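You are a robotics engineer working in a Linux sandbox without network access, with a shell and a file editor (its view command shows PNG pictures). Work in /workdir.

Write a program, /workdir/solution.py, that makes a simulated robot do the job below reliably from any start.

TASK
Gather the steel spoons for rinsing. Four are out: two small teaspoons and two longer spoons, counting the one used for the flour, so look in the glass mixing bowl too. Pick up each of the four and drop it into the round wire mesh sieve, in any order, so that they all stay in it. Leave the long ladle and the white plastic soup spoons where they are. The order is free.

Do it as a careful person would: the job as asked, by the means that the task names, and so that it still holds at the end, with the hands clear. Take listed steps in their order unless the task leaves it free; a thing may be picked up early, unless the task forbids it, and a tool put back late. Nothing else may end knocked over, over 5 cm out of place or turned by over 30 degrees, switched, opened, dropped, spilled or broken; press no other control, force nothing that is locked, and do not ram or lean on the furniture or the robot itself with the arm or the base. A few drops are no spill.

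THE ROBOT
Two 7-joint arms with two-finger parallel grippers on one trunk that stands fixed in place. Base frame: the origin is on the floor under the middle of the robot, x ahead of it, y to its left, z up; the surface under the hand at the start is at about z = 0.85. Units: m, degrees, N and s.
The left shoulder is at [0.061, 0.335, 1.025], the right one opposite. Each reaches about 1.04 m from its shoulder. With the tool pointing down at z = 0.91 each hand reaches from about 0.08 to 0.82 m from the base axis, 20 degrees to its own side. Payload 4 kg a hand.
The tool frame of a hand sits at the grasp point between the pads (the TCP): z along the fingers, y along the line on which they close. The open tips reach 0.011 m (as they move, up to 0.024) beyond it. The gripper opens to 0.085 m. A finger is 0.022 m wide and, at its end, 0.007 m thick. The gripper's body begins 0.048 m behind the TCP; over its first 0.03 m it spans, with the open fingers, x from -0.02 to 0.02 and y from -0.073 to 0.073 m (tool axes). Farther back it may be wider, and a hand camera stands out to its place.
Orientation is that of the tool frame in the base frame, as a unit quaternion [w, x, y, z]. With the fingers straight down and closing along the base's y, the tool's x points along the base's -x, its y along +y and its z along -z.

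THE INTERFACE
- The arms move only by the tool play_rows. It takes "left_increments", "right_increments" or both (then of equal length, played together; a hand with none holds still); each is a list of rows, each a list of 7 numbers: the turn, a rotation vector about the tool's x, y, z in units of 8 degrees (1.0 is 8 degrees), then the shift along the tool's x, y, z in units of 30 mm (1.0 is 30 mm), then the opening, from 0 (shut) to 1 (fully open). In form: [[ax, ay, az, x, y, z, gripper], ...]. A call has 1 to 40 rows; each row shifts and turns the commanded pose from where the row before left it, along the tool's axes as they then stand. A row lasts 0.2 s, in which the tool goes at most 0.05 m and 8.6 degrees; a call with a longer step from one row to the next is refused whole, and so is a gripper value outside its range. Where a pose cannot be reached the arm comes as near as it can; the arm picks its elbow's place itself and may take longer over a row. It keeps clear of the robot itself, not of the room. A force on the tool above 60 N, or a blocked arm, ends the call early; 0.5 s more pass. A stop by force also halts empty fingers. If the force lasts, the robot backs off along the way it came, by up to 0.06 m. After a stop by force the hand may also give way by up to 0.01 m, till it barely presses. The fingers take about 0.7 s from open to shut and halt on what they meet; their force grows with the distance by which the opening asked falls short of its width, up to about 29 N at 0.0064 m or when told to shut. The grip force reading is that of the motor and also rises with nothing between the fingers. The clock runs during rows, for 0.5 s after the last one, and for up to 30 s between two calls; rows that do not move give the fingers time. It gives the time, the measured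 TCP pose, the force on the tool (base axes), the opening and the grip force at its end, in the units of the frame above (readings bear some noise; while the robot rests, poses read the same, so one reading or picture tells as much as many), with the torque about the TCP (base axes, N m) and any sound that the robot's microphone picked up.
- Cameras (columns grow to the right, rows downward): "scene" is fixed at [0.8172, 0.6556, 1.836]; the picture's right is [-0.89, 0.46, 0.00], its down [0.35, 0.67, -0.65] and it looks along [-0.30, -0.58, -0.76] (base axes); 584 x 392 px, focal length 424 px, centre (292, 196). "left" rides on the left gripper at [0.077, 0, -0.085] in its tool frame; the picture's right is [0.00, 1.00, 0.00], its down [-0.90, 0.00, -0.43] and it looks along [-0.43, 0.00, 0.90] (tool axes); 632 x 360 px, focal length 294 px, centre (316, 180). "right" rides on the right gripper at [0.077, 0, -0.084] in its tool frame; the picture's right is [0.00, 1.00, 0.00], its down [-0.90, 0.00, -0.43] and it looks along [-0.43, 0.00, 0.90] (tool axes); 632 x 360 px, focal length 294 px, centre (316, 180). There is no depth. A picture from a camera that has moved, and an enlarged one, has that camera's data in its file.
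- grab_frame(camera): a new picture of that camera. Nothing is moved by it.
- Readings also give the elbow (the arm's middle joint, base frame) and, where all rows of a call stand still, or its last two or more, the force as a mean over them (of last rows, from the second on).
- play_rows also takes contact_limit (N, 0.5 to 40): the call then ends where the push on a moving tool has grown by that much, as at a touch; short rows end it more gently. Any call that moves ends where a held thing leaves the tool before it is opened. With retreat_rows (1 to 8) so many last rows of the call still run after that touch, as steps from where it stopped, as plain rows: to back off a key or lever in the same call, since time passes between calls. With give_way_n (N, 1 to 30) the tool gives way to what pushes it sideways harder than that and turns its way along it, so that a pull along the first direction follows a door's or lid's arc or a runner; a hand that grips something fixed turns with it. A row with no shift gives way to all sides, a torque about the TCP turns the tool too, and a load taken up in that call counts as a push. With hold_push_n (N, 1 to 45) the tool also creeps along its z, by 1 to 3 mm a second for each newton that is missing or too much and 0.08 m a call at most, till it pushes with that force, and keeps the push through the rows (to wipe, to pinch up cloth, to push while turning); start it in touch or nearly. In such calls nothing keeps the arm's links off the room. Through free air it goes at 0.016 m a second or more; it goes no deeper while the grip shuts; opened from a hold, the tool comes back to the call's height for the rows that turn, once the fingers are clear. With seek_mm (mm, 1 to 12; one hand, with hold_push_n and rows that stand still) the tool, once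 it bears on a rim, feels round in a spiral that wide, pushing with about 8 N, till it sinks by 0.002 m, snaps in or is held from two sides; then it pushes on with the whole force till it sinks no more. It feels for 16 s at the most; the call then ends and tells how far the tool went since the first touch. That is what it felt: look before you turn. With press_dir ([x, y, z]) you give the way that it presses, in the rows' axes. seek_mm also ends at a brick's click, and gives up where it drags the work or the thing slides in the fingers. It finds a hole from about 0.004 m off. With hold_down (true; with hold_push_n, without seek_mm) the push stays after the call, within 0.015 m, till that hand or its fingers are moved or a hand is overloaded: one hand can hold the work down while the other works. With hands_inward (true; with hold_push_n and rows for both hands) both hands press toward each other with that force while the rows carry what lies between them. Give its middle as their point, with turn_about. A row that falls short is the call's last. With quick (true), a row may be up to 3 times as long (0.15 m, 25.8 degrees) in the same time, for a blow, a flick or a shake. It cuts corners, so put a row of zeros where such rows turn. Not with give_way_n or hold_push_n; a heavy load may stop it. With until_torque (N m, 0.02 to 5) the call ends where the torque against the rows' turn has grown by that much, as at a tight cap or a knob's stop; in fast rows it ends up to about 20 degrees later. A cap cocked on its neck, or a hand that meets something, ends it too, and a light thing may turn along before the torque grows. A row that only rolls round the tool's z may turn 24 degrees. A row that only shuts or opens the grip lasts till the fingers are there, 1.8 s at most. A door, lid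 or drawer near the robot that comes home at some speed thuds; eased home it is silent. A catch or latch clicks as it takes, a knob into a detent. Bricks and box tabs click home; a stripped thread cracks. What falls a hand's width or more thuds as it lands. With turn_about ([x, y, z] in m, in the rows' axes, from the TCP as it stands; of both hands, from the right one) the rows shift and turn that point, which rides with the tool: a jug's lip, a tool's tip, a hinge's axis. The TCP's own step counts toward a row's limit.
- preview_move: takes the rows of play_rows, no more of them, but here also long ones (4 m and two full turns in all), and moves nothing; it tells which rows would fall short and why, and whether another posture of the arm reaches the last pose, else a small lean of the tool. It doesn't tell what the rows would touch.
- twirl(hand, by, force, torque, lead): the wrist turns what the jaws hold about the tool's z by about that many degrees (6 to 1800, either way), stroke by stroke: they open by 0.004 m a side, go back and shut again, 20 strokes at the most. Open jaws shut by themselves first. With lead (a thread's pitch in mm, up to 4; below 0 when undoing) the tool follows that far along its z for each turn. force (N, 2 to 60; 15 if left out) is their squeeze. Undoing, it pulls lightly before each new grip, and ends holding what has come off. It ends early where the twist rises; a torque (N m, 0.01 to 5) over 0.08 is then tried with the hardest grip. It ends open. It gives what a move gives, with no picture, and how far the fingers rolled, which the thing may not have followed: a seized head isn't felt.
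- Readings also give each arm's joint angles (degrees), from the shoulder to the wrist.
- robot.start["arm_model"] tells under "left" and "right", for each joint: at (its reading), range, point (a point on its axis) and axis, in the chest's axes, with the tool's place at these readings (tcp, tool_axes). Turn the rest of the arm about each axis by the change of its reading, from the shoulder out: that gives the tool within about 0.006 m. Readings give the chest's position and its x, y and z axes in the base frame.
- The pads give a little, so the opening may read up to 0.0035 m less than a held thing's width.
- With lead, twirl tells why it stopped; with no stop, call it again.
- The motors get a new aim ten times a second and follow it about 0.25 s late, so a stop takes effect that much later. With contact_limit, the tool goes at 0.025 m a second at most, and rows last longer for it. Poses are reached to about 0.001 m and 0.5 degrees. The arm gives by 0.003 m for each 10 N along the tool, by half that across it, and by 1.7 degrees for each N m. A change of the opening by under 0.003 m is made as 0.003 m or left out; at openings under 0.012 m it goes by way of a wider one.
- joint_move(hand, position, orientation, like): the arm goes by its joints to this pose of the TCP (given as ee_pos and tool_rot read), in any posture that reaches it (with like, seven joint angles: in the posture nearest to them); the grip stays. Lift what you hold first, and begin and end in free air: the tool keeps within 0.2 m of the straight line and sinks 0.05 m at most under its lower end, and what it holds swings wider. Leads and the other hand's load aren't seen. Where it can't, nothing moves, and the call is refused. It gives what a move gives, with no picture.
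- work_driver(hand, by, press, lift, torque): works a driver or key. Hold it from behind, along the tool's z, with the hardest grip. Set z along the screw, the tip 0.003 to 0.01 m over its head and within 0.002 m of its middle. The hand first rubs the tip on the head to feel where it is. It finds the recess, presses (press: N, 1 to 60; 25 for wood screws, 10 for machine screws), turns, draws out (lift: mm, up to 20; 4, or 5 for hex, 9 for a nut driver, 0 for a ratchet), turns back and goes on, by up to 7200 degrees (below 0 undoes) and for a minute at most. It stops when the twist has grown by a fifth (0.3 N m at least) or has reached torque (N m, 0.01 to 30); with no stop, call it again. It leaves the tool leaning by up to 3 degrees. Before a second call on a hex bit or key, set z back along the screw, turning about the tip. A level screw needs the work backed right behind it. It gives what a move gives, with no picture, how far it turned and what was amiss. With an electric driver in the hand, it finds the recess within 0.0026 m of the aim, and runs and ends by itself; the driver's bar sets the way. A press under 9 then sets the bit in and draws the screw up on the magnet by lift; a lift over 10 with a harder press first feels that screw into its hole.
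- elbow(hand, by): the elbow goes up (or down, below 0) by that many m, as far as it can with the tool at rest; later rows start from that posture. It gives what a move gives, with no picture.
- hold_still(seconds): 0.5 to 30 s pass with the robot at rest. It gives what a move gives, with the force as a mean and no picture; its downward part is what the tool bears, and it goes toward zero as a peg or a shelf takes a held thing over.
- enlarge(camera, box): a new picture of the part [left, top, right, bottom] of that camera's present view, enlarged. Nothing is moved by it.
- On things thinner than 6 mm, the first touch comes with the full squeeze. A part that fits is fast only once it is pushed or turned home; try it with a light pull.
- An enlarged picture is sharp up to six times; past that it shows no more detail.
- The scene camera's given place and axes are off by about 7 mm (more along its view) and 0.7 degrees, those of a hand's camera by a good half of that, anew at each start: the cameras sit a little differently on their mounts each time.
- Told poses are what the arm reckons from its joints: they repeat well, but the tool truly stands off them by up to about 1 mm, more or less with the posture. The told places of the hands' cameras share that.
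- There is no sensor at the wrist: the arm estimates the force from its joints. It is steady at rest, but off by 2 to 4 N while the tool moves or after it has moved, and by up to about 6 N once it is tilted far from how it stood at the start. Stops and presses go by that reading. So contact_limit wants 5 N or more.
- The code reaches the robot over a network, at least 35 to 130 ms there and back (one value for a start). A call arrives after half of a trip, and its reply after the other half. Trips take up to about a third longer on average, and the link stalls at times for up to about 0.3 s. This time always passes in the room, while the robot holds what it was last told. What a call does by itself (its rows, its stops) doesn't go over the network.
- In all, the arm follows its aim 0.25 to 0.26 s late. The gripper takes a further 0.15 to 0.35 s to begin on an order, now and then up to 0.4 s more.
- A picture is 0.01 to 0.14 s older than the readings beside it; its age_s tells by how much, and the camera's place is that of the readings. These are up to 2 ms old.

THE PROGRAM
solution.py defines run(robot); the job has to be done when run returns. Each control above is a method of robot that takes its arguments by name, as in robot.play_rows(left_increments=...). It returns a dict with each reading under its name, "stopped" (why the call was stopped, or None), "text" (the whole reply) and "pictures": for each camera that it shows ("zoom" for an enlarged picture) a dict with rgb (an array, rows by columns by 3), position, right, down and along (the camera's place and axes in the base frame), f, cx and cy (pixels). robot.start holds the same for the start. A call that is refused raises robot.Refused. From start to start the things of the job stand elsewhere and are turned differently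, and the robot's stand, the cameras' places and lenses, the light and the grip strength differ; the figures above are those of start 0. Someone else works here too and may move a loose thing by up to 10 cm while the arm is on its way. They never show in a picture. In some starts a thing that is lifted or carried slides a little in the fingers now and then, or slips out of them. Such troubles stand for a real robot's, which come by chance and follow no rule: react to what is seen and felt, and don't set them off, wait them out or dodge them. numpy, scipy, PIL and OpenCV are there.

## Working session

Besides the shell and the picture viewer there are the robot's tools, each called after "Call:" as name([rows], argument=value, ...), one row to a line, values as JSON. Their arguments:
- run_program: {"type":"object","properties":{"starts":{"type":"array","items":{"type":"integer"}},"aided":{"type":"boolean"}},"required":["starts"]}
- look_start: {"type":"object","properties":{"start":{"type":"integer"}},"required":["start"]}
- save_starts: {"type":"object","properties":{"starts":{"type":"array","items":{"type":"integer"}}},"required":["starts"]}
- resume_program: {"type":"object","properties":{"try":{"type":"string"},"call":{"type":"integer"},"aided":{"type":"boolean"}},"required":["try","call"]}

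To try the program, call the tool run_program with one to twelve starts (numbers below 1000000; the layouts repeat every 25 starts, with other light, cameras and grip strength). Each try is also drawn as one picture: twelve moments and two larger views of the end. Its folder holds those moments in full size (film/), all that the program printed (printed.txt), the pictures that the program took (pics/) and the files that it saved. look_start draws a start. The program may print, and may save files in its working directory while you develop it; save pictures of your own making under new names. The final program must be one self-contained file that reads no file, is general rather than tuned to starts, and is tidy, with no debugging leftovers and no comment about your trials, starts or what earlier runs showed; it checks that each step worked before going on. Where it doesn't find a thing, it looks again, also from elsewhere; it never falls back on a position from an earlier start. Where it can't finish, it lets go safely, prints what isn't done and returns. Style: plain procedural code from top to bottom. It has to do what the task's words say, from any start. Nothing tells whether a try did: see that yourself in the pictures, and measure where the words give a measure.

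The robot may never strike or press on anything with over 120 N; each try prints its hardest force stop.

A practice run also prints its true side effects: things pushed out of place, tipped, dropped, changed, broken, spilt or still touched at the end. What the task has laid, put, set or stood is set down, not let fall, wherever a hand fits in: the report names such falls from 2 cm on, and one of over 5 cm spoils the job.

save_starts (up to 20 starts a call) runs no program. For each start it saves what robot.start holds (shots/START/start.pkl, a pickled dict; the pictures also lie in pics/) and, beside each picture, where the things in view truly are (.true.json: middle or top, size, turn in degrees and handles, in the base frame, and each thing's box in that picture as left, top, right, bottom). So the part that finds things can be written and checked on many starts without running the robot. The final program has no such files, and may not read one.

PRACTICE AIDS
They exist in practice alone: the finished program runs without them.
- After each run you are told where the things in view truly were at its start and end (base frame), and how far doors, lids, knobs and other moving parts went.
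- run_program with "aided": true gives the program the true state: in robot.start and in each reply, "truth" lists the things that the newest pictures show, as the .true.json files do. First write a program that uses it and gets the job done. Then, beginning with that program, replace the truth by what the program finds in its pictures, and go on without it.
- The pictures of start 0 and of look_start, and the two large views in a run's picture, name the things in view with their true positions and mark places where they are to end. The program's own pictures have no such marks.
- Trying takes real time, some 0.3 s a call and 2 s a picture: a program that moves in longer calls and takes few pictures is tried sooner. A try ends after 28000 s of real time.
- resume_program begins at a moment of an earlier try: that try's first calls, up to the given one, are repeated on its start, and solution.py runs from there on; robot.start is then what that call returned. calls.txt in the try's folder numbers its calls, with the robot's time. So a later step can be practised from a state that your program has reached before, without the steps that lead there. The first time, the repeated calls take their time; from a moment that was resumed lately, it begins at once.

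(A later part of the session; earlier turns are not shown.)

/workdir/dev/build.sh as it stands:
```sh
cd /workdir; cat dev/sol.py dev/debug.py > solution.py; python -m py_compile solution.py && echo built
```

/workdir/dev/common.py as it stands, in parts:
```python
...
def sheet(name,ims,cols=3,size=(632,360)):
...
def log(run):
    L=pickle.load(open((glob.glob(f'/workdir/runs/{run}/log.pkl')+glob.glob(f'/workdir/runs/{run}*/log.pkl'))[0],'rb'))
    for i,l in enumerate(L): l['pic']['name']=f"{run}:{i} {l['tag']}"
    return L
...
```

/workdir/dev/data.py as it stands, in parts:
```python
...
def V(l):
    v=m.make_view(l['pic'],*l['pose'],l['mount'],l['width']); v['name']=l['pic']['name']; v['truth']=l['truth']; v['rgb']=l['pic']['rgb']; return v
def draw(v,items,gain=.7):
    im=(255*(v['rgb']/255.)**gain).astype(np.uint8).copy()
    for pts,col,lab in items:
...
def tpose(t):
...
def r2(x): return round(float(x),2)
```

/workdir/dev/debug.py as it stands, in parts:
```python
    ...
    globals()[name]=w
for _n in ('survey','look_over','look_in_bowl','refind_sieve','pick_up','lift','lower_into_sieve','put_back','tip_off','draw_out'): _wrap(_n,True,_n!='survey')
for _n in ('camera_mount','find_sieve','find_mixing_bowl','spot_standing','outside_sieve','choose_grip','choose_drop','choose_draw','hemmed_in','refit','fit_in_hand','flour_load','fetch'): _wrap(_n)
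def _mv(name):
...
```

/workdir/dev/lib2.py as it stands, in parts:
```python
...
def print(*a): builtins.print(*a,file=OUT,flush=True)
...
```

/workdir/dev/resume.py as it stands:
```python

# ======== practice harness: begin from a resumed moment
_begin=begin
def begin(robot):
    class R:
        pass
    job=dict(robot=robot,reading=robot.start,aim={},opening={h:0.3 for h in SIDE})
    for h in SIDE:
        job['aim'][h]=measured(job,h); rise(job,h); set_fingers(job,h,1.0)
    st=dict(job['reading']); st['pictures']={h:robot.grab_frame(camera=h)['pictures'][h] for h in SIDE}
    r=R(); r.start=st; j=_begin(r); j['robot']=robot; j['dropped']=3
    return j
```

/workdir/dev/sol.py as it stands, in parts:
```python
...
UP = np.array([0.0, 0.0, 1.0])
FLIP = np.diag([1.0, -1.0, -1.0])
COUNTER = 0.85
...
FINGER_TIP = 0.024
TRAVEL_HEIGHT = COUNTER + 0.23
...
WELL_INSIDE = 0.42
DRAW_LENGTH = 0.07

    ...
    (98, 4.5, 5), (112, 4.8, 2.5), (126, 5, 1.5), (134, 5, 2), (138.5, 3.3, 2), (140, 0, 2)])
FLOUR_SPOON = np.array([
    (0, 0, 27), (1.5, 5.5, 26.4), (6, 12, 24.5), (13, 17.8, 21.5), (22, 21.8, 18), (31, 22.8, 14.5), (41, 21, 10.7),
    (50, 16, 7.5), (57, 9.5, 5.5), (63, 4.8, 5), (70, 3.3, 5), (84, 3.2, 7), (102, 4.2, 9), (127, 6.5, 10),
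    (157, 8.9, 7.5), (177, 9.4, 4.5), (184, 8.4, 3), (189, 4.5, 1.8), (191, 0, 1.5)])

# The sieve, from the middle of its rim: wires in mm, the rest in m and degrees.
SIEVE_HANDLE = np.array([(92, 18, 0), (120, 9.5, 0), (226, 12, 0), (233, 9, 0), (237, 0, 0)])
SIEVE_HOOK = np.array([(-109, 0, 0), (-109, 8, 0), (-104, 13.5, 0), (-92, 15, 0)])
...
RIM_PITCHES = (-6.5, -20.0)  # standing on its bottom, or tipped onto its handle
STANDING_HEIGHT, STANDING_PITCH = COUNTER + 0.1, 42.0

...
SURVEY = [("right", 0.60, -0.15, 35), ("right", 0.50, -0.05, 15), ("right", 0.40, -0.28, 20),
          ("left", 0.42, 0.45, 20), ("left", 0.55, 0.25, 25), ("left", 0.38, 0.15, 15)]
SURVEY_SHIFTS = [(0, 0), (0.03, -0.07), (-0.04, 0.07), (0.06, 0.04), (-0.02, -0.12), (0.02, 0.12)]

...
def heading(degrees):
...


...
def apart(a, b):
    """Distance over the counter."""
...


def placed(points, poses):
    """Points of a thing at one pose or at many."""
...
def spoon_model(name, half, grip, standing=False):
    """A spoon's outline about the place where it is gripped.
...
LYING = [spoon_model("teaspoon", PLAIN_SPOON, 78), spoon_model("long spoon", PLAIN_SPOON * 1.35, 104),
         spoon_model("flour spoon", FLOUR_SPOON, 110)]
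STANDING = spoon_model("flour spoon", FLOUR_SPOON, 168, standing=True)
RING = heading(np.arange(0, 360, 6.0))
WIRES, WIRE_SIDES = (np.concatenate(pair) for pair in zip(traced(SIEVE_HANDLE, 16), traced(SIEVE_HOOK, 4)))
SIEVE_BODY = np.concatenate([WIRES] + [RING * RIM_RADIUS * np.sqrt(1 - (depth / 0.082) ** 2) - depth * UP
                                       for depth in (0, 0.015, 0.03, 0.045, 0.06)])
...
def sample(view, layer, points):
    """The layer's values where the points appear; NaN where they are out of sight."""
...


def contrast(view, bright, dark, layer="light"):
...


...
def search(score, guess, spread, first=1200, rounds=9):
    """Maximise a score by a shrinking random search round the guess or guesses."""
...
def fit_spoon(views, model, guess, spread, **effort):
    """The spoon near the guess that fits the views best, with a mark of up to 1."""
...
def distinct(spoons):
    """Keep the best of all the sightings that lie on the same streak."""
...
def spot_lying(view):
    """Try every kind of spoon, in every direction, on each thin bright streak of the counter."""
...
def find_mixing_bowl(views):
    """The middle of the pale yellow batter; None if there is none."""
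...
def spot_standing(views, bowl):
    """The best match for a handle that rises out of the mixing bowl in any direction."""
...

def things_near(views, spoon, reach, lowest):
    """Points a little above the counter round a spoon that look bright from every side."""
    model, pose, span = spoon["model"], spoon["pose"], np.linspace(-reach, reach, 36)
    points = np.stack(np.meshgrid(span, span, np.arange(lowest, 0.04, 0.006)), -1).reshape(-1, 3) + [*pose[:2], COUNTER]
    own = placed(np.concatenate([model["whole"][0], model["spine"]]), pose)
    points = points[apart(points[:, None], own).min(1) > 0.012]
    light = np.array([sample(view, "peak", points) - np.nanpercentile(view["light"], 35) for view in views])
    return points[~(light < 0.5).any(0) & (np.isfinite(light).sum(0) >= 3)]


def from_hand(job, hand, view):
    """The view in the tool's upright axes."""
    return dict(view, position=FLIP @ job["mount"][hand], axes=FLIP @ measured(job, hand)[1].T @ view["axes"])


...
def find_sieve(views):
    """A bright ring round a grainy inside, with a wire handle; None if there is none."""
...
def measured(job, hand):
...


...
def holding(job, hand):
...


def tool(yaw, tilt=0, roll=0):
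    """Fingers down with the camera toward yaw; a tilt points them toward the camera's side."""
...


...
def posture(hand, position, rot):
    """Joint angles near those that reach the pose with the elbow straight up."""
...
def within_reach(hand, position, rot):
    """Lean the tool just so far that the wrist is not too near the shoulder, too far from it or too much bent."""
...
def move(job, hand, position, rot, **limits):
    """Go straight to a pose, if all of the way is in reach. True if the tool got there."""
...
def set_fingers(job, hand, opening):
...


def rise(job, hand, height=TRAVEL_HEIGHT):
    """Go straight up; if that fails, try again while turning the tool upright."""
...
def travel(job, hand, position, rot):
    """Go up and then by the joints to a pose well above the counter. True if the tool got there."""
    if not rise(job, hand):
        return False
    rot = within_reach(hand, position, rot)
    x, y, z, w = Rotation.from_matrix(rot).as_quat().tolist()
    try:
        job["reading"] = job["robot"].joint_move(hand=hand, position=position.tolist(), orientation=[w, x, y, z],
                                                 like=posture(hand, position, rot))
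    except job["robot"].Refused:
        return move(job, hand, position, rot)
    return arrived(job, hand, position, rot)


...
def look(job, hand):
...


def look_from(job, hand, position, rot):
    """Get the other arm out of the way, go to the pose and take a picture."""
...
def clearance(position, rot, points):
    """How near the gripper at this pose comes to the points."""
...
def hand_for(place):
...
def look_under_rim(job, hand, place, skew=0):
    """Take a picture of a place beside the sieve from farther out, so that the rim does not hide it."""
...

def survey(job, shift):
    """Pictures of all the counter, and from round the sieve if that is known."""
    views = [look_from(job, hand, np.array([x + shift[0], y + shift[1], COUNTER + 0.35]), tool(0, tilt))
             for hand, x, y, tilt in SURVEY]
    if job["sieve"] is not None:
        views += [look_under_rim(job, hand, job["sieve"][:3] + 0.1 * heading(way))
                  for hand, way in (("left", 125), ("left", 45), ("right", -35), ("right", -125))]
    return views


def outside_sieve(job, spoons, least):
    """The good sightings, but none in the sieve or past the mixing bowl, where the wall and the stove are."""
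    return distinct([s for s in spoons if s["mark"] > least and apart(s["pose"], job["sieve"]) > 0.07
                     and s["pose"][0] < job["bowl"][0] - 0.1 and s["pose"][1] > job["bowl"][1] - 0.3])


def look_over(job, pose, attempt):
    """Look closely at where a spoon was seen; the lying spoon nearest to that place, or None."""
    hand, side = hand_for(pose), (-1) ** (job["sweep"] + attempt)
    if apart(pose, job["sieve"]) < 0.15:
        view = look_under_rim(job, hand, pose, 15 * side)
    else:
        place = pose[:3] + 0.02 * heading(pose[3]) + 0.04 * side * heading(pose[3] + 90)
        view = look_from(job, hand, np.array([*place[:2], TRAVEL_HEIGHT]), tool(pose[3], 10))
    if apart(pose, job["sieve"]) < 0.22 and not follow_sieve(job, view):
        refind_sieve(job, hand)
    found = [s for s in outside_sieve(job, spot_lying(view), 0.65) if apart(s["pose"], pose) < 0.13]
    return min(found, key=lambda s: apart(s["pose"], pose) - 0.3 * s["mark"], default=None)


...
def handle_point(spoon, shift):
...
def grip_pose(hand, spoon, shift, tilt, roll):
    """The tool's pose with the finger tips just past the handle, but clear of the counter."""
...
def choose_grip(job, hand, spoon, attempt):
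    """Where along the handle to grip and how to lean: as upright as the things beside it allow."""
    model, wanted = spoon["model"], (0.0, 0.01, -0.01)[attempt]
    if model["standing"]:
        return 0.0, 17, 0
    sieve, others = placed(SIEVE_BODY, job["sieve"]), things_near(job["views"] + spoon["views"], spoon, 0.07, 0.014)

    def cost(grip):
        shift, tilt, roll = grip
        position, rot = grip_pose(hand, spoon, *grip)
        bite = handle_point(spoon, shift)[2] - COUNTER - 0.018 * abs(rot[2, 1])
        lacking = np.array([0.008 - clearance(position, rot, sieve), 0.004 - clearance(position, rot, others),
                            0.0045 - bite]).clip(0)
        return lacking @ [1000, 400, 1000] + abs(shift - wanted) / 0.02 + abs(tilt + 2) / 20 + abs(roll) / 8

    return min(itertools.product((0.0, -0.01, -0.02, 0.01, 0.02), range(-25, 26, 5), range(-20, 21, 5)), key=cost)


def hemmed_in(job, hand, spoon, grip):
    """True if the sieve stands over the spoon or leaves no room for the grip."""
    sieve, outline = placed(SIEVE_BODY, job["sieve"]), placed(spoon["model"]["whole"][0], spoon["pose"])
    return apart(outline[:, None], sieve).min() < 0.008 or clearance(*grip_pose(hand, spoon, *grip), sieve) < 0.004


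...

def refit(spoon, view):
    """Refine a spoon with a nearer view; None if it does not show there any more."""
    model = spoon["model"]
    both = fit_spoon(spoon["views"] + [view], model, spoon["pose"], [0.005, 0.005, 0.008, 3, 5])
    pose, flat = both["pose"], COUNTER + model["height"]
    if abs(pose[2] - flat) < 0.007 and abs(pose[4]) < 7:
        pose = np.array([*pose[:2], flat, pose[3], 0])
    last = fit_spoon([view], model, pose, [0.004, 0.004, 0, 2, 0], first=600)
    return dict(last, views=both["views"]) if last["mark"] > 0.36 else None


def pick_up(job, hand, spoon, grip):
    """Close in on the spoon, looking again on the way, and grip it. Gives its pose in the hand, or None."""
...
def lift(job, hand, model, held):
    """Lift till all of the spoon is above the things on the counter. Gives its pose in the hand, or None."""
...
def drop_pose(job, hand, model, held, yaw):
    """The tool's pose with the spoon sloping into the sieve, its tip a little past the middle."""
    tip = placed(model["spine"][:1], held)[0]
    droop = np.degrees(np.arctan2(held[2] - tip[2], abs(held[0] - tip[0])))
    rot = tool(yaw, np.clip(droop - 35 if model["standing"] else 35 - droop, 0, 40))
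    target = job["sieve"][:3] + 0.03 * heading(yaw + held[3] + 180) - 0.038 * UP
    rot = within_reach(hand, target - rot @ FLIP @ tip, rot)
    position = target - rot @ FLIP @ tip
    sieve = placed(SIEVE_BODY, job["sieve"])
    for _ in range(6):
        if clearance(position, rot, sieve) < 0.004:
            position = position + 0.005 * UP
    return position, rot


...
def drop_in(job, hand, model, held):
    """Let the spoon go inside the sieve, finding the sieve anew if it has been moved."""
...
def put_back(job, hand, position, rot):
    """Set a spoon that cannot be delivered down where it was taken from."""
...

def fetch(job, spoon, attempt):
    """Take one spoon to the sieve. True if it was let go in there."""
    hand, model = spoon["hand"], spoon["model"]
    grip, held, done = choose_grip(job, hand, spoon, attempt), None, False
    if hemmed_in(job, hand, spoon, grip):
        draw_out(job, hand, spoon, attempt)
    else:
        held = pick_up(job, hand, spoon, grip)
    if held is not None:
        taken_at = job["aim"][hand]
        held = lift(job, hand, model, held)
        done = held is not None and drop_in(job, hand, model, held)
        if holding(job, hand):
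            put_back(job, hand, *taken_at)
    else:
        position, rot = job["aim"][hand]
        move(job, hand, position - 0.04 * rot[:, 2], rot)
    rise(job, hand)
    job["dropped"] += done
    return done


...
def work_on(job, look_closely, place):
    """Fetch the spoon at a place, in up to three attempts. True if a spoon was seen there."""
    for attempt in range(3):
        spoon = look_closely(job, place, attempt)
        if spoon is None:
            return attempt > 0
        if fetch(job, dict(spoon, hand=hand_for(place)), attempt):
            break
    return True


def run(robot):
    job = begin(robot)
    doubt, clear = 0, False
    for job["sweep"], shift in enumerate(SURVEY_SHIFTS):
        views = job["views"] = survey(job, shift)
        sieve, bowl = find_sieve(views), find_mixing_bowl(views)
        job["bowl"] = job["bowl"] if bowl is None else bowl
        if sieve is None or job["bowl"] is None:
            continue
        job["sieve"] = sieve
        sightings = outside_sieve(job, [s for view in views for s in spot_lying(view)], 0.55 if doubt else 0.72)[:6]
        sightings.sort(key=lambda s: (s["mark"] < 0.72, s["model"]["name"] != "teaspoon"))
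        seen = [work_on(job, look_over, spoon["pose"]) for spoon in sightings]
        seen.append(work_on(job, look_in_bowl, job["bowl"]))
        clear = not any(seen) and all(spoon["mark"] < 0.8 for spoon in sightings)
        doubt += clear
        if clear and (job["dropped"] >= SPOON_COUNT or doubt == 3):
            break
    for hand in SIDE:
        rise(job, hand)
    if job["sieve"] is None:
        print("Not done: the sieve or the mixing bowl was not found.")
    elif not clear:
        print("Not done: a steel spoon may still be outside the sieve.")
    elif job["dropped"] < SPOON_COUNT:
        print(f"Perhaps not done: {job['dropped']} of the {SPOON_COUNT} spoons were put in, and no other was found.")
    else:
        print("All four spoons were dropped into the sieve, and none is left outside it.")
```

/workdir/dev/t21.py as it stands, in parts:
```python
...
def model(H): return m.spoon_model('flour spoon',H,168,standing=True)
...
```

View /workdir/out/a.png

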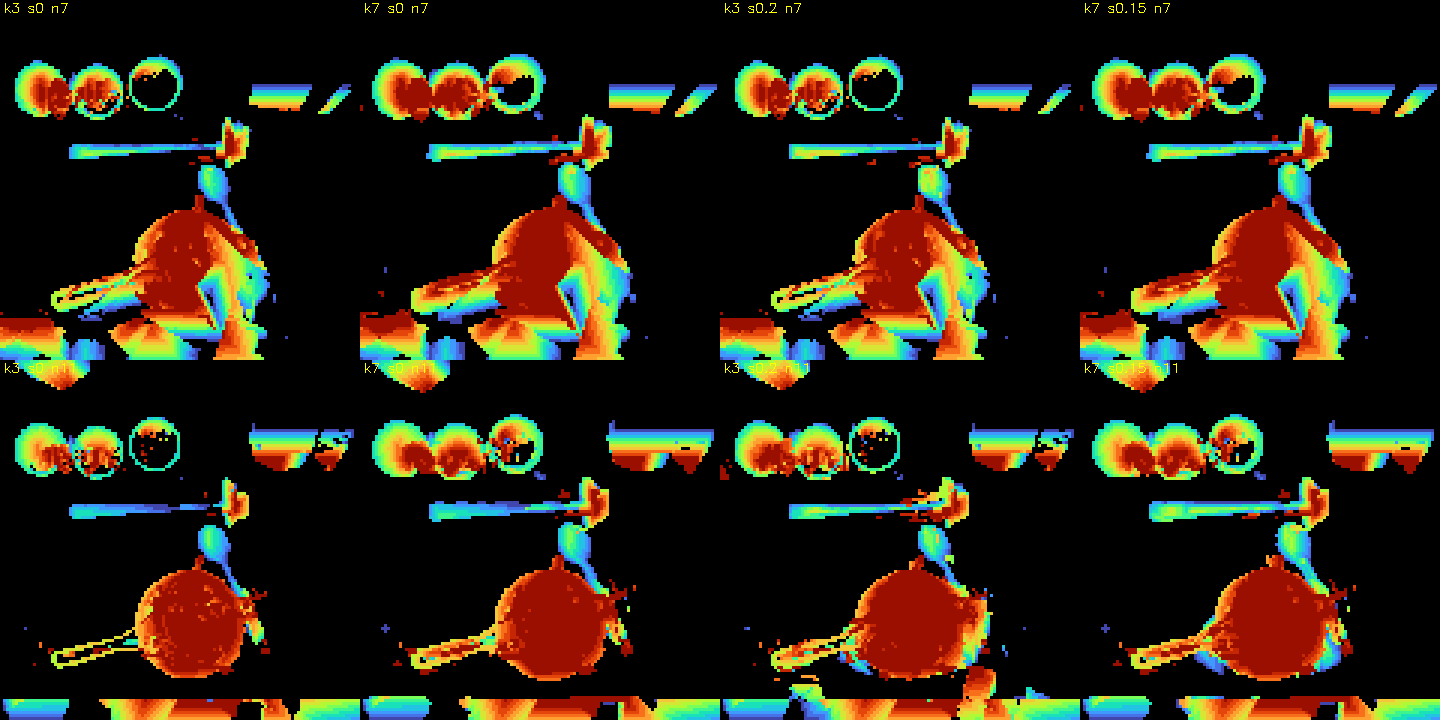

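```bash
cd /workdir && grep -A9 "choose_draw" runs/017_start75/trace.txt | grep -vE "look|set_fingers" | cut -c1-330 | head -56; cd dev; cat > t48.py <<'EOF'
from data import *
from sol import *
# all close views of the lying flour spoon
import glob
for d in sorted(glob.glob('/workdir/runs/0[01]*_*')):
    if not os.path.exists(d+'/log.pkl'): continue
    try: L=log(os.path.basename(d))
    except Exception as e: continue
    last=None; o=[]
    for i,l in enumerate(L):
        T=[(tuple(t['centre']),t['yaw'],t['tilt'],tuple(t.get('size',()))) for t in l.get('truth',[]) if t['name']=='steel tablespoon' and t['centre'][2]<.875]
        if T and T!=last: o.append((i,*T[0])); last=T
    if o: print(os.path.basename(d),o[:4])
EOF
python t48.py
```

```text
  = choose_draw (0.015, 300, 45)
    r travel [0.4512 -0.3620 1.0800] 120 w 0.0852 t 667.1  
    r move [0.4512 -0.3620 0.9725] 120 w 0.0 t 670.3  
    r move [0.4264 -0.3192 0.9230] 120 w 0.0 t 671.3  
  = refit <flour spoon [0.4181 -0.2765 0.8593 206.3 0.0] 0.60>
    r move [0.4082 -0.2893 0.8877] 120 w 0.0 t 674.2  
  = draw_out None
    r move [0.4573 -0.3744 0.9027] 120 w 0.0 t 679.8  
--
  = choose_draw (0.061, 285, 45)
    r travel [0.3877 -0.3899 1.0800] 105 w 0.0852 t 699.5  
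    r move [0.3877 -0.3899 0.9680] 105 w 0.0 t 702.5  
    r move [0.3749 -0.3421 0.9185] 105 w 0.0 t 703.6  
  = refit <flour spoon [0.4178 -0.2739 0.8519 204.8 -6.0] 0.80>
    r move [0.3650 -0.3061 0.8694] 105 w 0.0 t 706.8  FAIL at [0.3679 -0.3133 0.8802] stopped in row 2 (right hand): the force on the tool changed by as much as was asked; the commanded pose now lies on the row's line, as far along as the tool got [-43, 38, -22, 111, -23, 64, 144] [1.2, -0.2, 2.3]
  = draw_out None
    r move [0.3754 -0.3405 0.9086] 105 w 0.0 t 707.6  
--
  = choose_draw (-0.085, 270, 30)
    r travel [0.4964 -0.2974 1.0800] 90 w 0.0852 t 724.4  
    r move [0.4964 -0.2974 1.0000] 90 w 0.0 t 727.1  
    r move [0.4964 -0.2624 0.9394] 90 w 0.0 t 728.3  
  = refit <flour spoon [0.4194 -0.2712 0.8593 206.2 0.0] 0.60>
    r move [0.4956 -0.2342 0.8961] 90 w 0.0 t 731.3  
  = draw_out None
    r move [0.4961 -0.3246 0.9104] 90 w 0.0 t 736.6  
--
  = choose_draw (-0.085, 270, 30)
    r travel [0.4944 -0.3069 1.0800] 90 w 0.0852 t 840.2  
    r move [0.4944 -0.3069 1.0000] 90 w 0.0 t 843.0  
    r move [0.4944 -0.2719 0.9394] 90 w 0.0 t 844.0  
  = refit <flour spoon [0.4125 -0.2708 0.8593 196.8 0.0] 0.57>
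    r move [0.4938 -0.2467 0.8961] 90 w 0.0 t 847.0  
  = draw_out None
    r move [0.4939 -0.3375 0.9108] 90 w 0.0 t 852.4  
--
  = choose_draw (-0.085, 270, 30)
    r travel [0.4972 -0.3227 1.0800] 90 w 0.0852 t 867.8  
    r move [0.4972 -0.3227 1.0000] 90 w 0.0 t 870.4  
    r move [0.4972 -0.2877 0.9394] 90 w 0.0 t 871.6  
  = refit <flour spoon [0.4148 -0.2656 0.8593 183.0 0.0] 0.56>
    r move [0.4997 -0.2617 0.8961] 90 w 0.0 t 874.4  
  = draw_out None
    r move [0.5002 -0.3509 0.9128] 90 w 0.0 t 879.8  
--
  = choose_draw (0.061, 285, 30)
    r travel [0.3710 -0.3772 1.0800] 105 w 0.0848 t 897.7  
    r move [0.3710 -0.3772 0.9886] 105 w 0.0 t 900.9  
    r move [0.3619 -0.3434 0.9280] 105 w 0.0 t 901.9  
  = refit <flour spoon [0.4182 -0.3206 0.8593 178.2 0.0] 0.57>
    r move [0.3573 -0.3192 0.8847] 105 w 0.0 t 904.8  
  = draw_out None
    r move [0.3808 -0.4068 0.9116] 105 w 0.0 t 910.4  
008_start24 [(33, (0.516, -0.307, 0.86), 45.0, 21, (0.19, 0.046, 0.057)), (34, (0.517, -0.308, 0.86), 47.0, 22, (0.19, 0.046, 0.057))]
013_start75 [(34, (0.437, -0.267, 0.86), -152.0, 22, (0.19, 0.046, 0.057))]
017_start75 [(0, (0.437, -0.267, 0.86), -152.0, 22, (0.19, 0.046, 0.057)), (23, (0.437, -0.263, 0.86), -156.0, 22, (0.19, 0.046, 0.057)), (25, (0.433, -0.265, 0.86), -161.0, 22, (0.19, 0.046, 0.057)), (40, (0.438, -0.264, 0.86), -179.0, 22, (0.19, 0.046, 0.057))]
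```

```bash
cd /workdir/dev && cat > t49.py <<'EOF'
from data import *
from sol import *
from scipy.optimize import minimize
L=log('017_start75'); L2=log('008_start24')
groups=[([V(L[i]) for i in (6,17,19,20,21,22)],[0.4186,-0.2757,0.8593,206,0]),([V(L[i]) for i in (24,)],[0.4194,-0.2712,0.8593,204,0]),([V(L[i]) for i in (42,43)],[0.4163,-0.3214,0.8593,177.5,0]),([V(L[i]) for i in (44,45)],[0.435,-0.36,0.8593,213,0])]
def half(p):
    h=FLOUR_SPOON.astype(float).copy(); x=h[:,0].copy()
    h[:,0]=np.interp(x,[0,31,63,127,191],np.cumsum([0,31+p[0],32+p[1],64+p[2],64+p[3]]))
    h[:,1]*=np.interp(x,[0,57,70,127,191],1+.05*np.array([p[4],p[4],p[5],p[6],p[7]]))
    h[:,2]+=np.interp(x,[0,63,127,191],[p[8],p[9],p[10],0])
    return h
poses=[]
for vs,g in groups:
    poses.append([fit_spoon([v],LYING[2],g,[.008,.008,0,4,0])['pose'] for v in vs])
def marks(p,poses,n=(250,4)):
    M=spoon_model('f',half(p),110); out=[]; P=[]
    for (vs,g),ps in zip(groups,poses):
        F=[fit_spoon([v],M,np.r_[q[:2],COUNTER+M['height'],q[3],0],[.003,.003,0,1.5,0],first=n[0],rounds=n[1]) for v,q in zip(vs,ps)]
        out+=[f['mark'] for f in F]; P.append([f['pose'] for f in F])
    return np.array(out),P
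p=np.zeros(11); best,poses=marks(p,poses); print(best.round(2))
for step in(2,2,1,1,.5):
    for k in range(11):
        for sg in(1,-1):
            q=p.copy(); q[k]+=sg*step; mk,P=marks(q,poses)
            if mk.mean()-.001*(q**2).sum()**.5>best.mean()-.001*(p**2).sum()**.5+.001: p,best,poses=q,mk,P; break
    print(p,best.mean().round(3))
print(best.round(2)); print(half(p).round(1).tolist())
M=spoon_model('f',half(p),110); ims=[]
for (vs,g),ps in zip(groups,poses):
    for v,q in zip(vs,ps): ims.append(draw(v,[(placed(M['whole'][0],q),(255,0,0),'')],1))
sheet('a',[ims[i] for i in(0,3,5,6,8,9)],3)
EOF
python t49.py
```

```text
[0.65 0.76 0.75 0.62 0.65 0.67 0.6  0.67 0.57 0.09 0.54]
[ 2.  2. -2.  0.  2.  2.  0. -2.  0. -2. -2.] 0.717
[ 4.  2. -2.  0.  2.  2.  0. -2. -2. -4. -2.] 0.736
[ 5.  2. -2.  0.  1.  3.  0. -2. -2. -4. -2.] 0.747
[ 5.  2. -2.  0.  1.  3.  0. -2. -2. -4. -2.] 0.747
[ 5.   2.  -2.   0.   1.5  3.   0.  -2.  -2.  -4.  -2. ] 0.748
[0.77 0.86 0.96 0.79 0.79 0.89 0.8  0.82 0.73 0.19 0.65]
[[0.0, 0.0, 25.0], [1.7, 5.9, 24.4], [7.0, 12.9, 22.3], [15.1, 19.1, 19.1], [25.5, 23.4, 15.3], [36.0, 24.5, 11.5], [46.6, 22.6, 7.4], [56.2, 17.2, 3.9], [63.6, 10.2, 1.7], [70.0, 5.3, 1.0], [76.8, 3.8, 1.2], [90.3, 3.6, 3.7], [107.8, 4.5, 6.2], [132.0, 6.5, 8.0], [162.0, 8.5, 6.4], [182.0, 8.7, 4.1], [189.0, 7.7, 2.8], [194.0, 4.1, 1.7], [196.0, 0.0, 1.5]]
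```

View /workdir/out/a.png

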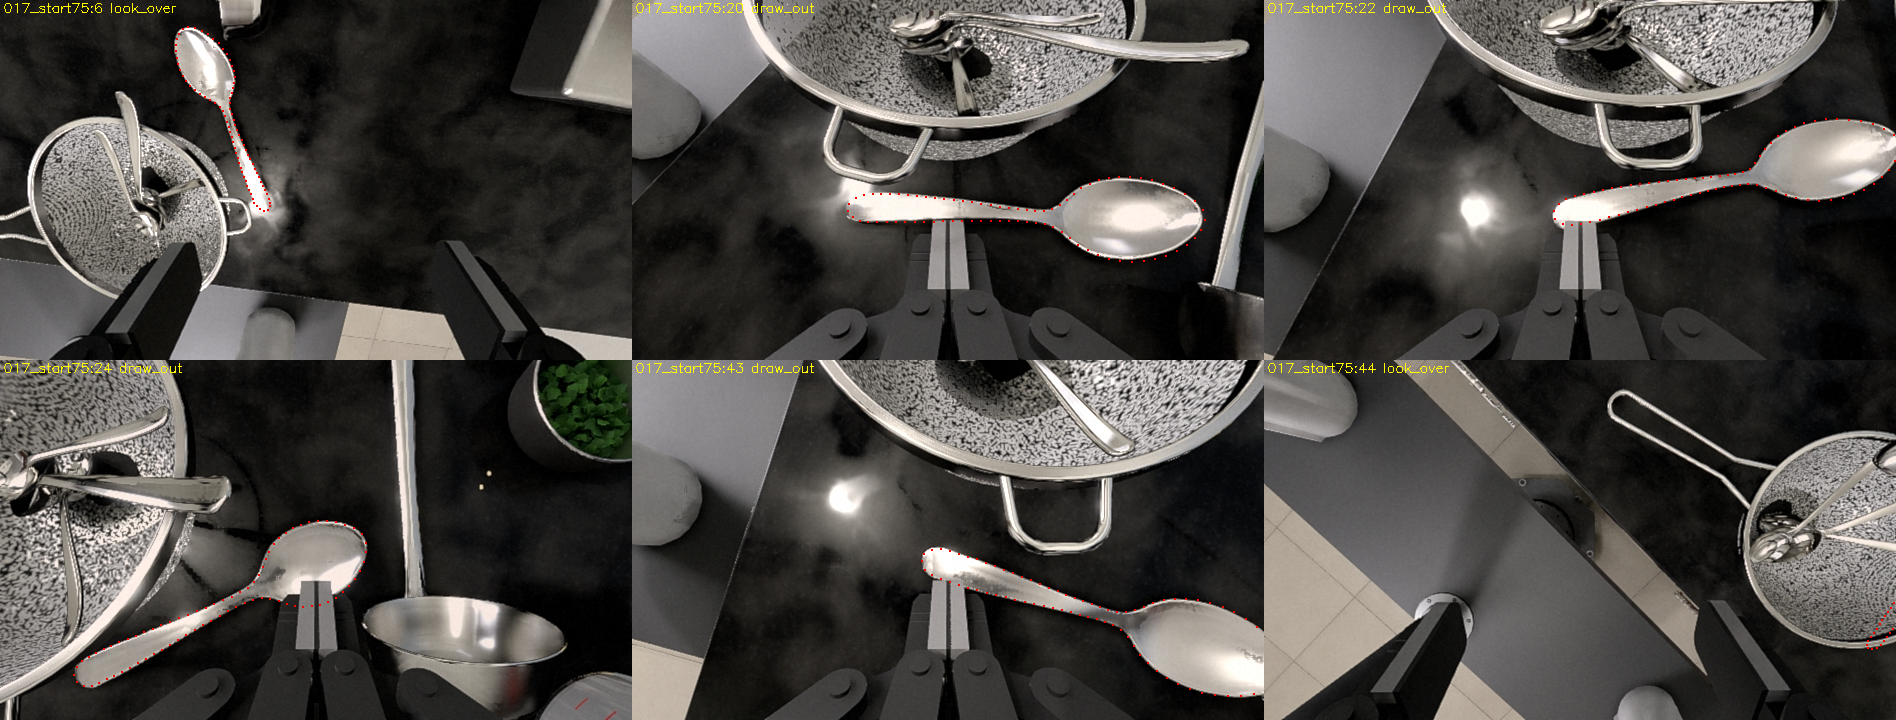

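```bash
cd /workdir/dev && cat > t50.py <<'EOF'
from data import *
from sol import *
NEW=np.array([(0, 0, 25), (1.7, 5.7, 24.4), (7, 12.4, 22.4), (15, 18.3, 19.3), (25, 22.4, 15.6), (35.5, 23.4, 12), (46, 21.6, 8.2),
    (55.5, 16.5, 5), (63, 9.8, 3.2), (69.5, 5, 2.7), (76, 3.5, 2.8), (90, 3.4, 4.8), (107, 4.3, 7), (131, 6.5, 8.5),
    (161, 8.6, 6.7), (181, 9, 4.2), (188, 8, 2.8), (193, 4.3, 1.7), (195, 0, 1.5)])
S2=spoon_model('flour spoon',NEW,172,standing=True)
def hand_mark(view,model,held):
    edge,out=model['whole']; free=placed(edge,held)[:,0]>.014; edge,out=edge[free],out[free]
    def score(poses):
        rim, inside, outside = (placed(edge + offset * out, poses) for offset in (-0.0002, -0.0008, 0.0007))
        bright = np.fmax(contrast(view, rim, outside), contrast(view, inside, outside))
        batter = np.tanh((sample(view, "yellow", outside) - sample(view, "yellow", inside)) / 0.15)
        marks = np.maximum(bright, batter)
        return np.nansum(marks, -1) / np.maximum(np.isfinite(marks).sum(-1), 0.7 * len(edge))
    same = search(score, held, [0.002, 0.0015, 0.002, 2, 2], first=600, rounds=6); slid = search(score, same, [0.01, 0.001, 0.006, 2, 40], first=4000)
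    return r2(score(same)),r2(score(slid)),r2(slid[4]-held[4])
for d in sorted(glob.glob('/workdir/runs/012_*')):
    L=log(os.path.basename(d)); i=[k for k,l in enumerate(L) if l['tag']=='look_in_bowl'][0]
    vs=[V(l) for l in L[i:i+2]]; bowl=find_mixing_bowl(vs); row=[]
    if L[i+4]['tag']!='lift': continue
    for M in (STANDING,S2):
        old=m.STANDING; m.STANDING=M; s=spot_standing(vs,bowl); m.STANDING=old; mk=[r2(s['mark'])]
        for k in (2,3):
            s=refit(s,V(L[i+k])); mk.append(r2(s['mark']))
        position,rot=grip_pose('right',s,0.0,17,0)
        origin, ahead = (placed(np.array([[0, 0, 0], [1, 0, 0]]), s["pose"]) - position) @ rot @ FLIP; ahead=ahead-origin
        held=np.array([origin[0], 0, origin[2], 180 * (ahead[0] < 0), np.degrees(np.arctan2(ahead[2], abs(ahead[0])))])
        hm=[]
        for k in (4,5,6):
            l=L[i+k]; v=V(l); v=dict(v,position=FLIP@l['mount'],axes=FLIP@l['pose'][1].T@v['axes']); hm.append(hand_mark(v,M,held))
        print(d[-2:],mk,s['pose'].round(4).tolist()[:3],r2(s['pose'][4]),hm)
EOF
python t50.py
```

```text
58 [0.95, 0.96, 0.97] [0.7106, -0.2429, 0.9499] 42.03 [(0.64, 0.67, -3.56), (0.59, 0.63, -2.22), (0.48, 0.53, -3.73)]
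58 [0.94, 0.96, 0.96] [0.7113, -0.2431, 0.95] 37.78 [(0.68, 0.68, 1.97), (0.64, 0.64, 0.92), (0.51, 0.51, -1.54)]
59 [0.94, 0.97, 0.95] [0.7124, -0.2926, 0.9523] 36.44 [(0.59, 0.6, 3.06), (0.55, 0.62, 0.98), (0.38, 0.45, -0.53)]
59 [0.92, 0.95, 0.95] [0.7127, -0.293, 0.9525] 35.75 [(0.62, 0.62, 2.47), (0.62, 0.63, 1.82), (0.44, 0.46, 0.07)]
67 [0.93, 0.96, 0.96] [0.71, -0.2434, 0.9485] 40.74 [(0.6, 0.63, -1.36), (0.6, 0.63, -1.7), (0.43, 0.46, -1.24)]
67 [0.91, 0.95, 0.96] [0.7107, -0.2433, 0.9487] 37.48 [(0.63, 0.63, 1.8), (0.63, 0.63, 1.76), (0.48, 0.48, 0.08)]
68 [0.96, 0.97, 0.97] [0.7638, -0.2441, 0.9521] 41.31 [(0.62, 0.64, -3.64), (0.63, 0.66, -3.82), (0.4, 0.46, -4.11)]
68 [0.95, 0.96, 0.97] [0.7629, -0.2447, 0.9521] 39.02 [(0.65, 0.65, -1.1), (0.67, 0.67, -0.47), (0.46, 0.46, -1.35)]
71 [0.92, 0.96, 0.95] [0.7627, -0.1925, 0.9507] 39.97 [(0.53, 0.56, -1.21), (0.5, 0.53, -2.27), (0.36, 0.4, -6.69)]
71 [0.9, 0.95, 0.94] [0.7618, -0.193, 0.9507] 37.62 [(0.56, 0.56, 0.29), (0.54, 0.54, 1.25), (0.35, 0.41, -7.78)]
72 [0.95, 0.97, 0.98] [0.8114, -0.2437, 0.949] 43.18 [(0.6, 0.66, -3.61), (0.55, 0.57, -2.71), (0.43, 0.47, -8.18)]
72 [0.94, 0.96, 0.96] [0.8118, -0.2439, 0.9485] 37.99 [(0.66, 0.66, 0.72), (0.57, 0.57, -0.25), (0.46, 0.5, -0.85)]
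73 [0.94, 0.98, 0.97] [0.8113, -0.1935, 0.949] 41.86 [(0.64, 0.65, -3.46), (0.58, 0.58, -3.59), (0.46, 0.49, -4.43)]
73 [0.93, 0.96, 0.96] [0.8111, -0.1935, 0.9497] 41.96 [(0.64, 0.65, -4.24), (0.57, 0.57, -2.97), (0.45, 0.47, -6.16)]
74 [0.92, 0.94, 0.93] [0.8119, -0.2942, 0.9502] 38.39 [(0.59, 0.62, 0.4), (0.57, 0.6, 1.36), (0.25, 0.27, -6.58)]
74 [0.9, 0.93, 0.93] [0.8113, -0.2943, 0.9506] 36.74 [(0.62, 0.62, 2.85), (0.61, 0.62, 1.5), (0.27, 0.29, 2.38)]
```

```bash
cd /workdir/dev && cp sol.py sol_v3.py && python - <<'EOF'
import re
s=open('sol.py').read()
def rep(a,b):
    global s
    assert s.count(a)==1,(s.count(a),a)
    s=s.replace(a,b)
def between(a,b,new):
    global s
    i=s.index(a); j=s.index(b,i); s=s[:i]+new+s[j:]
between('FLOUR_SPOON = np.array([','\n# The sieve, from','''FLOUR_SPOON = np.array([
    (0, 0, 25), (1.7, 5.7, 24.4), (7, 12.4, 22.4), (15, 18.3, 19.3), (25, 22.4, 15.6), (35.5, 23.4, 12),
    (46, 21.6, 8.2), (55.5, 16.5, 5), (63, 9.8, 3.2), (69.5, 5, 2.7), (76, 3.5, 2.8), (90, 3.4, 4.8), (107, 4.3, 7),
    (131, 6.5, 8.5), (161, 8.6, 6.7), (181, 9, 4.2), (188, 8, 2.8), (193, 4.3, 1.7), (195, 0, 1.5)])
''')
rep('FLOUR_SPOON, 110)','FLOUR_SPOON, 115)')
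rep('FLOUR_SPOON, 168,','FLOUR_SPOON, 172,')
rep('COUNTER + 0.1, 42.0','COUNTER + 0.1, 39.0')
rep('DRAW_LENGTH = 0.07','SLIDE_LENGTH = 0.07')
between('def things_near(','def from_hand(','''def things_near(views, spoon, sieve):
    """Points above the counter round a spoon that look bright from every side, but for the spoon and the sieve."""
    model, pose, span = spoon["model"], spoon["pose"], np.arange(-0.2, 0.201, 0.005)
    points = np.stack(np.meshgrid(span, span, np.arange(0.009, 0.1, 0.007)), -1).reshape(-1, 3) + [*pose[:2], COUNTER]
    light = np.array([sample(view, "peak", points) - np.nanpercentile(view["light"], 35) for view in views])
    points = points[~(light < 0.5).any(0) & (np.isfinite(light).sum(0) >= 3) & (apart(points, sieve) > 0.11)]
    known = np.concatenate([placed(model["whole"][0], pose), placed(model["spine"], pose), placed(WIRES, sieve)])
    return points[apart(points[:, None], known).min(1) > 0.013]


''')
between('def survey(job, shift):','def outside_sieve(','''def survey(job, shift):
    """Take pictures of all the counter and from round the sieve. True if it and the mixing bowl are found."""
    views = [look_from(job, hand, np.array([x + shift[0], y + shift[1], COUNTER + 0.35]), tool(0, tilt))
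             for hand, x, y, tilt in SURVEY]
    sieve, bowl = find_sieve(views), find_mixing_bowl(views)
    job["bowl"] = job["bowl"] if bowl is None else bowl
    if sieve is None or job["bowl"] is None:
        return False
    job["sieve"] = sieve
    job["views"] = views + [look_under_rim(job, hand, sieve[:3] + 0.1 * heading(way)) for hand, way in ROUND_SIEVE]
    return True


''')
rep('''SURVEY_SHIFTS =''','''ROUND_SIEVE = [("left", 125), ("left", 45), ("right", -35), ("right", -125)]
SURVEY_SHIFTS =''')
rep('''        views = job["views"] = survey(job, shift)
        sieve, bowl = find_sieve(views), find_mixing_bowl(views)
        job["bowl"] = job["bowl"] if bowl is None else bowl
        if sieve is None or job["bowl"] is None:
            continue
        job["sieve"] = sieve
        sightings = outside_sieve(job, [s for view in views for s in spot_lying(view)], 0.55 if doubt else 0.72)[:6]
''','''        if not survey(job, shift):
            continue
        sightings = [spoon for view in job["views"] for spoon in spot_lying(view)]
        sightings = outside_sieve(job, sightings, 0.55 if doubt else 0.7)[:6]
''')
rep('''(s["mark"] < 0.72, s["model"]''','''(s["mark"] < 0.7, s["model"]''')
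rep('''    sieve, others = placed(SIEVE_BODY, job["sieve"]), things_near(job["views"] + spoon["views"], spoon, 0.07, 0.014)
''','''    sieve = placed(SIEVE_BODY, job["sieve"])
    others = spoon["others"][apart(spoon["others"], spoon["pose"]) < 0.13]
''')
between('def hemmed_in(','def refit(spoon, view):','''def crowding(job, spoon, position, rot, step):
    """A cost for what is in the way when the gripper slides the spoon over the counter by the step."""
    sieve, others = placed(SIEVE_BODY, job["sieve"]), spoon["others"]
    outline = placed(spoon["model"]["whole"][0][::4], spoon["pose"])
    gaps = [min(clearance(position + share * step, rot, points) for share in (0, 0.5, 1)) for points in (sieve, others)]
    swept, low = np.concatenate([outline + step / 2, outline + step]), others[others[:, 2] < COUNTER + 0.02]
    lacking = [0.007 - gaps[0], 0.008 - gaps[1], 0.06 - apart(outline[:, None] + step, sieve).min(),
               0.015 - apart(swept[:, None], low).min(initial=1.0),
               min(0.0, WELL_INSIDE - 0.07 - outline[:, 0].min()) - step[0]]
    return np.clip(lacking, 0, None) @ [1000, 400, 100, 200, 300]


def sweep_pose(hand, spoon, shift, way, tilt):
    """The tool's pose with the finger tips down behind the spoon, leaning the way that they will sweep it."""
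    edge, middle = spoon["model"]["whole"][0], handle_point(spoon, shift)
    near = placed(edge[abs(edge[:, 0] - shift) < 0.02], spoon["pose"])
    behind = ((middle - near) @ heading(way) + (near[:, 2] - COUNTER) * np.tan(np.radians(tilt))).max() + 0.003
    point = np.array([*(middle - behind * heading(way))[:2], COUNTER + 0.0015])
    rot = within_reach(hand, point, tool(way + 180, tilt))
    return point - rot @ [-0.011, 0, FINGER_TIP] + 0.018 * abs(rot[2, 1]) * UP, rot


def choose_sweep(job, hand, spoon, attempt):
    """Where along a spoon to sweep it aside, which way, and how to lean."""
    def cost(sweep):
        shift, way, tilt = sweep
        position, rot = sweep_pose(hand, spoon, *sweep)
        twisted = abs(posture(hand, position, rot)[6]) > 160
        return (crowding(job, spoon, position, rot, SLIDE_LENGTH * heading(way)) + tilt / 30 + 5 * twisted
                + abs(shift - (-0.015, 0.015, -0.045)[attempt]) / 0.03)

    ways = spoon["pose"][3] + np.array([65, 90, 115, -65, -90, -115])
    return min(itertools.product(np.arange(-0.06, 0.046, 0.015), ways, (0, 15, 30, 45, 55)), key=cost)


def sweep_out(job, hand, spoon, attempt):
    """Sweep a spoon that lies too near the sieve for a grip away from it, with the finger tips."""
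    sweep = choose_sweep(job, hand, spoon, attempt)
    position, rot = sweep_pose(hand, spoon, *sweep)
    if not travel(job, hand, np.array([*(position - 0.12 * rot[:, 2])[:2], TRAVEL_HEIGHT]), rot):
        return
    set_fingers(job, hand, 0.27)
    if not all(move(job, hand, position - distance * rot[:, 2], rot) for distance in (0.12, 0.05)):
        return
    spoon = refit(spoon, look(job, hand))
    if spoon is None:
        return
    position, rot = sweep_pose(hand, spoon, *sweep)
    move(job, hand, position, rot, contact_limit=8)
    if np.linalg.norm(measured(job, hand)[0] - position) < 0.004:
        move(job, hand, job["aim"][hand][0] + SLIDE_LENGTH * heading(sweep[1]), rot, contact_limit=8)


def slide_clear(job, hand, spoon):
    """If the gripped spoon reaches under the sieve, draw it out just above the counter."""
    position, rot = job["aim"][hand]
    outline = placed(spoon["model"]["whole"][0], spoon["pose"])
    if apart(outline[:, None], placed(SIEVE_BODY, job["sieve"])).min() < 0.008:
        steps = SLIDE_LENGTH * heading(np.arange(0, 360, 15))
        step = min(steps, key=lambda step: crowding(job, spoon, position, rot, step))
        move(job, hand, position + step + 0.003 * UP, rot, contact_limit=8)


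''')
between('def fetch(','    rise(job, hand)\n    job["dropped"]','''def fetch(job, hand, spoon, attempt):
    """Take one spoon to the sieve, or else make room for gripping it. True if it was let go in the sieve."""
    model, held, done = spoon["model"], None, False
    spoon["others"] = things_near(job["views"] + spoon["views"], spoon, job["sieve"])
    grip = choose_grip(job, hand, spoon, attempt)
    if clearance(*grip_pose(hand, spoon, *grip), placed(SIEVE_BODY, job["sieve"])) < 0.004:
        sweep_out(job, hand, spoon, attempt)
    else:
        held = pick_up(job, hand, spoon, grip)
    if held is None:
        position, rot = job["aim"][hand]
        move(job, hand, position - 0.04 * rot[:, 2], rot)
    else:
        slide_clear(job, hand, spoon)
        taken_at = job["aim"][hand]
        held = lift(job, hand, model, held)
        done = held is not None and drop_in(job, hand, model, held)
        if holding(job, hand):
            put_back(job, hand, *taken_at)
''')
rep('fetch(job, dict(spoon, hand=hand_for(place)), attempt)','fetch(job, hand_for(place), spoon, attempt)')
rep('spot_lying(view), 0.65)','spot_lying(view), 0.64)')
open('sol.py','w').write(s)
d=open('debug.py').read()
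d=d.replace("'draw_out'","'sweep_out'").replace("'choose_draw','hemmed_in',","'choose_sweep',").replace("True,_n!='survey')","True)")
open('debug.py','w').write(d)
EOF
cat > t51.py <<'EOF'
from data import *
from sol import *
import sol_v3 as o
n=0
for d in sorted(glob.glob('/workdir/runs/012_*')):
    L=log(os.path.basename(d)); views=[V(l) for l in L[:6]]; S=[tpose(t) for l in L[:6] for t in l['truth'] if t['name']=='sieve'][0]; row=[]
    for i,l in enumerate(L):
        if l['tag']=='look_over' and L[i+1]['tag']=='pick_up':
            v=V(l); f=distinct([s for s in spot_lying(v) if s['mark']>.64]); s=min(f,key=lambda s:apart(s['pose'],L[i+2]['pose'][0]))
            job=dict(sieve=S,views=views); t=time.time(); s['others']=things_near(views+[v],s,S); g=choose_grip(job,l['hand'],s,0); t=time.time()-t
            row.append((o.choose_grip(job,l['hand'],s,0),g,len(s['others']),r2(t)))
    print(d[-2:],row)
EOF
python t51.py
```

```text
58 [((0.0, 0, 0), (0.0, 0, -10), 14917, 0.86), ((0.0, 0, 15), (0.0, -10, 15), 7262, 0.41), ((0.0, 0, 0), (0.0, 0, 0), 984, 0.46), ((0.0, 0, 0), (0.0, -5, 0), 980, 0.39), ((0.0, 0, 0), (0.0, 0, 0), 1210, 0.53), ((0.0, 0, 0), (0.0, -5, 0), 869, 0.52)]
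59 [((0.0, 0, 0), (-0.01, 5, -5), 14328, 0.97), ((0.0, 0, 15), (0.0, 0, 15), 6651, 0.3), ((-0.02, 25, 20), (-0.02, 25, 20), 9464, 0.36), ((0.0, 0, 0), (0.0, 0, 0), 5708, 0.45)]
67 [((0.0, 0, 0), (0.0, 0, -10), 15265, 0.9), ((0.0, 0, 0), (0.0, 0, -10), 15170, 0.91), ((0.0, 0, 0), (0.0, 5, -10), 14653, 0.69), ((0.0, 0, 15), (-0.02, 20, 0), 8140, 0.3), ((0.0, 0, 0), (0.0, 0, 0), 2096, 0.53), ((0.0, 0, 0), (0.0, 0, 0), 7685, 0.41)]
68 [((0.0, 0, 0), (0.0, -10, -5), 15202, 0.94), ((0.0, 0, 0), (0.0, 0, 0), 11406, 0.47), ((0.0, 0, 0), (0.0, 10, 0), 12125, 0.63)]
71 [((0.0, 0, 0), (0.0, -10, -10), 15346, 0.85), ((0.0, 0, 0), (0.0, 0, 0), 5165, 0.3), ((0.0, 0, 0), (0.0, 0, 0), 16140, 0.56), ((0.0, 0, 0), (0.0, 0, 0), 11693, 0.53)]
72 [((0.0, 0, 0), (0.0, -10, -5), 15674, 1.0), ((0.0, 0, 0), (0.0, 0, 0), 14132, 0.68), ((0.0, 0, 0), (0.0, 0, 0), 9012, 0.39), ((0.0, 0, 0), (0.0, 5, 0), 6491, 0.41)]
73 [((0.0, 0, 0), (-0.02, 20, 20), 17029, 1.2), ((0.0, 0, 0), (0.02, -15, 0), 17961, 0.95), ((0.0, 0, 0), (0.0, 0, 0), 5549, 0.27), ((0.0, 0, 0), (0.0, 0, 0), 11351, 0.37), ((0.01, -10, 0), (0.0, 5, 0), 10008, 0.49)]
74 [((0.0, 0, 0), (0.0, -10, 0), 14943, 0.81), ((0.0, 0, 0), (0.0, 0, 0), 8610, 0.27), ((0.0, 0, 0), (0.0, 5, 0), 9476, 0.47)]
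```

```bash
cd /workdir/dev && python - <<'EOF'
s=open('sol.py').read()
a='''    sieve = placed(SIEVE_BODY, job["sieve"])
    others = spoon["others"][apart(spoon["others"], spoon["pose"]) < 0.13]
'''
b='''    sieve, others = placed(SIEVE_BODY, job["sieve"]), spoon["others"]
    others = others[(apart(others, spoon["pose"]) < 0.1) & (others[:, 2] < COUNTER + 0.04)]
'''
assert s.count(a)==1; open('sol.py','w').write(s.replace(a,b))
EOF
python t51.py; cd .. && cat dev/sol.py dev/debug.py dev/resume.py > solution.py && python -m py_compile solution.py && echo ok
```

```text
58 [((0.0, 0, 0), (0.0, 0, 0), 14917, 0.55), ((0.0, 0, 15), (0.0, 0, 15), 7262, 0.27), ((0.0, 0, 0), (0.0, 0, 0), 984, 0.5), ((0.0, 0, 0), (0.0, 0, 0), 980, 0.42), ((0.0, 0, 0), (0.0, 0, 0), 1210, 0.51), ((0.0, 0, 0), (0.0, 0, 0), 869, 0.46)]
59 [((0.0, 0, 0), (0.0, 0, 0), 14328, 0.42), ((0.0, 0, 15), (0.0, 0, 15), 6651, 0.35), ((-0.02, 25, 20), (-0.02, 25, 20), 9464, 0.23), ((0.0, 0, 0), (0.0, 0, 0), 5708, 0.38)]
67 [((0.0, 0, 0), (0.0, 0, 0), 15265, 0.57), ((0.0, 0, 0), (0.0, 0, 0), 15170, 0.42), ((0.0, 0, 0), (0.0, 0, 0), 14653, 0.51), ((0.0, 0, 15), (0.0, 0, 15), 8140, 0.32), ((0.0, 0, 0), (0.0, 0, 0), 2096, 0.29), ((0.0, 0, 0), (0.0, 0, 0), 7685, 0.25)]
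68 [((0.0, 0, 0), (0.0, 0, 0), 15202, 0.35), ((0.0, 0, 0), (0.0, 0, 0), 11406, 0.38), ((0.0, 0, 0), (0.0, 0, 0), 12125, 0.41)]
71 [((0.0, 0, 0), (0.0, 0, 0), 15346, 0.53), ((0.0, 0, 0), (0.0, 0, 0), 5165, 0.35), ((0.0, 0, 0), (0.0, 0, 0), 16140, 0.42), ((0.0, 0, 0), (0.0, 0, 0), 11693, 0.34)]
72 [((0.0, 0, 0), (0.0, 0, 0), 15674, 0.61), ((0.0, 0, 0), (0.0, 0, 0), 14132, 0.31), ((0.0, 0, 0), (0.0, 0, 0), 9012, 0.34), ((0.0, 0, 0), (0.0, 0, 0), 6491, 0.33)]
73 [((0.0, 0, 0), (0.0, 0, 0), 17029, 0.62), ((0.0, 0, 0), (0.0, 0, 0), 17961, 0.52), ((0.0, 0, 0), (0.0, 0, 0), 5549, 0.34), ((0.0, 0, 0), (0.0, 0, 0), 11351, 0.27), ((0.01, -10, 0), (0.0, 0, 0), 10008, 0.33)]
74 [((0.0, 0, 0), (0.0, 0, 0), 14943, 0.4), ((0.0, 0, 0), (0.0, 0, 0), 8610, 0.33), ((0.0, 0, 0), (0.0, 0, 0), 9476, 0.47)]
ok
```

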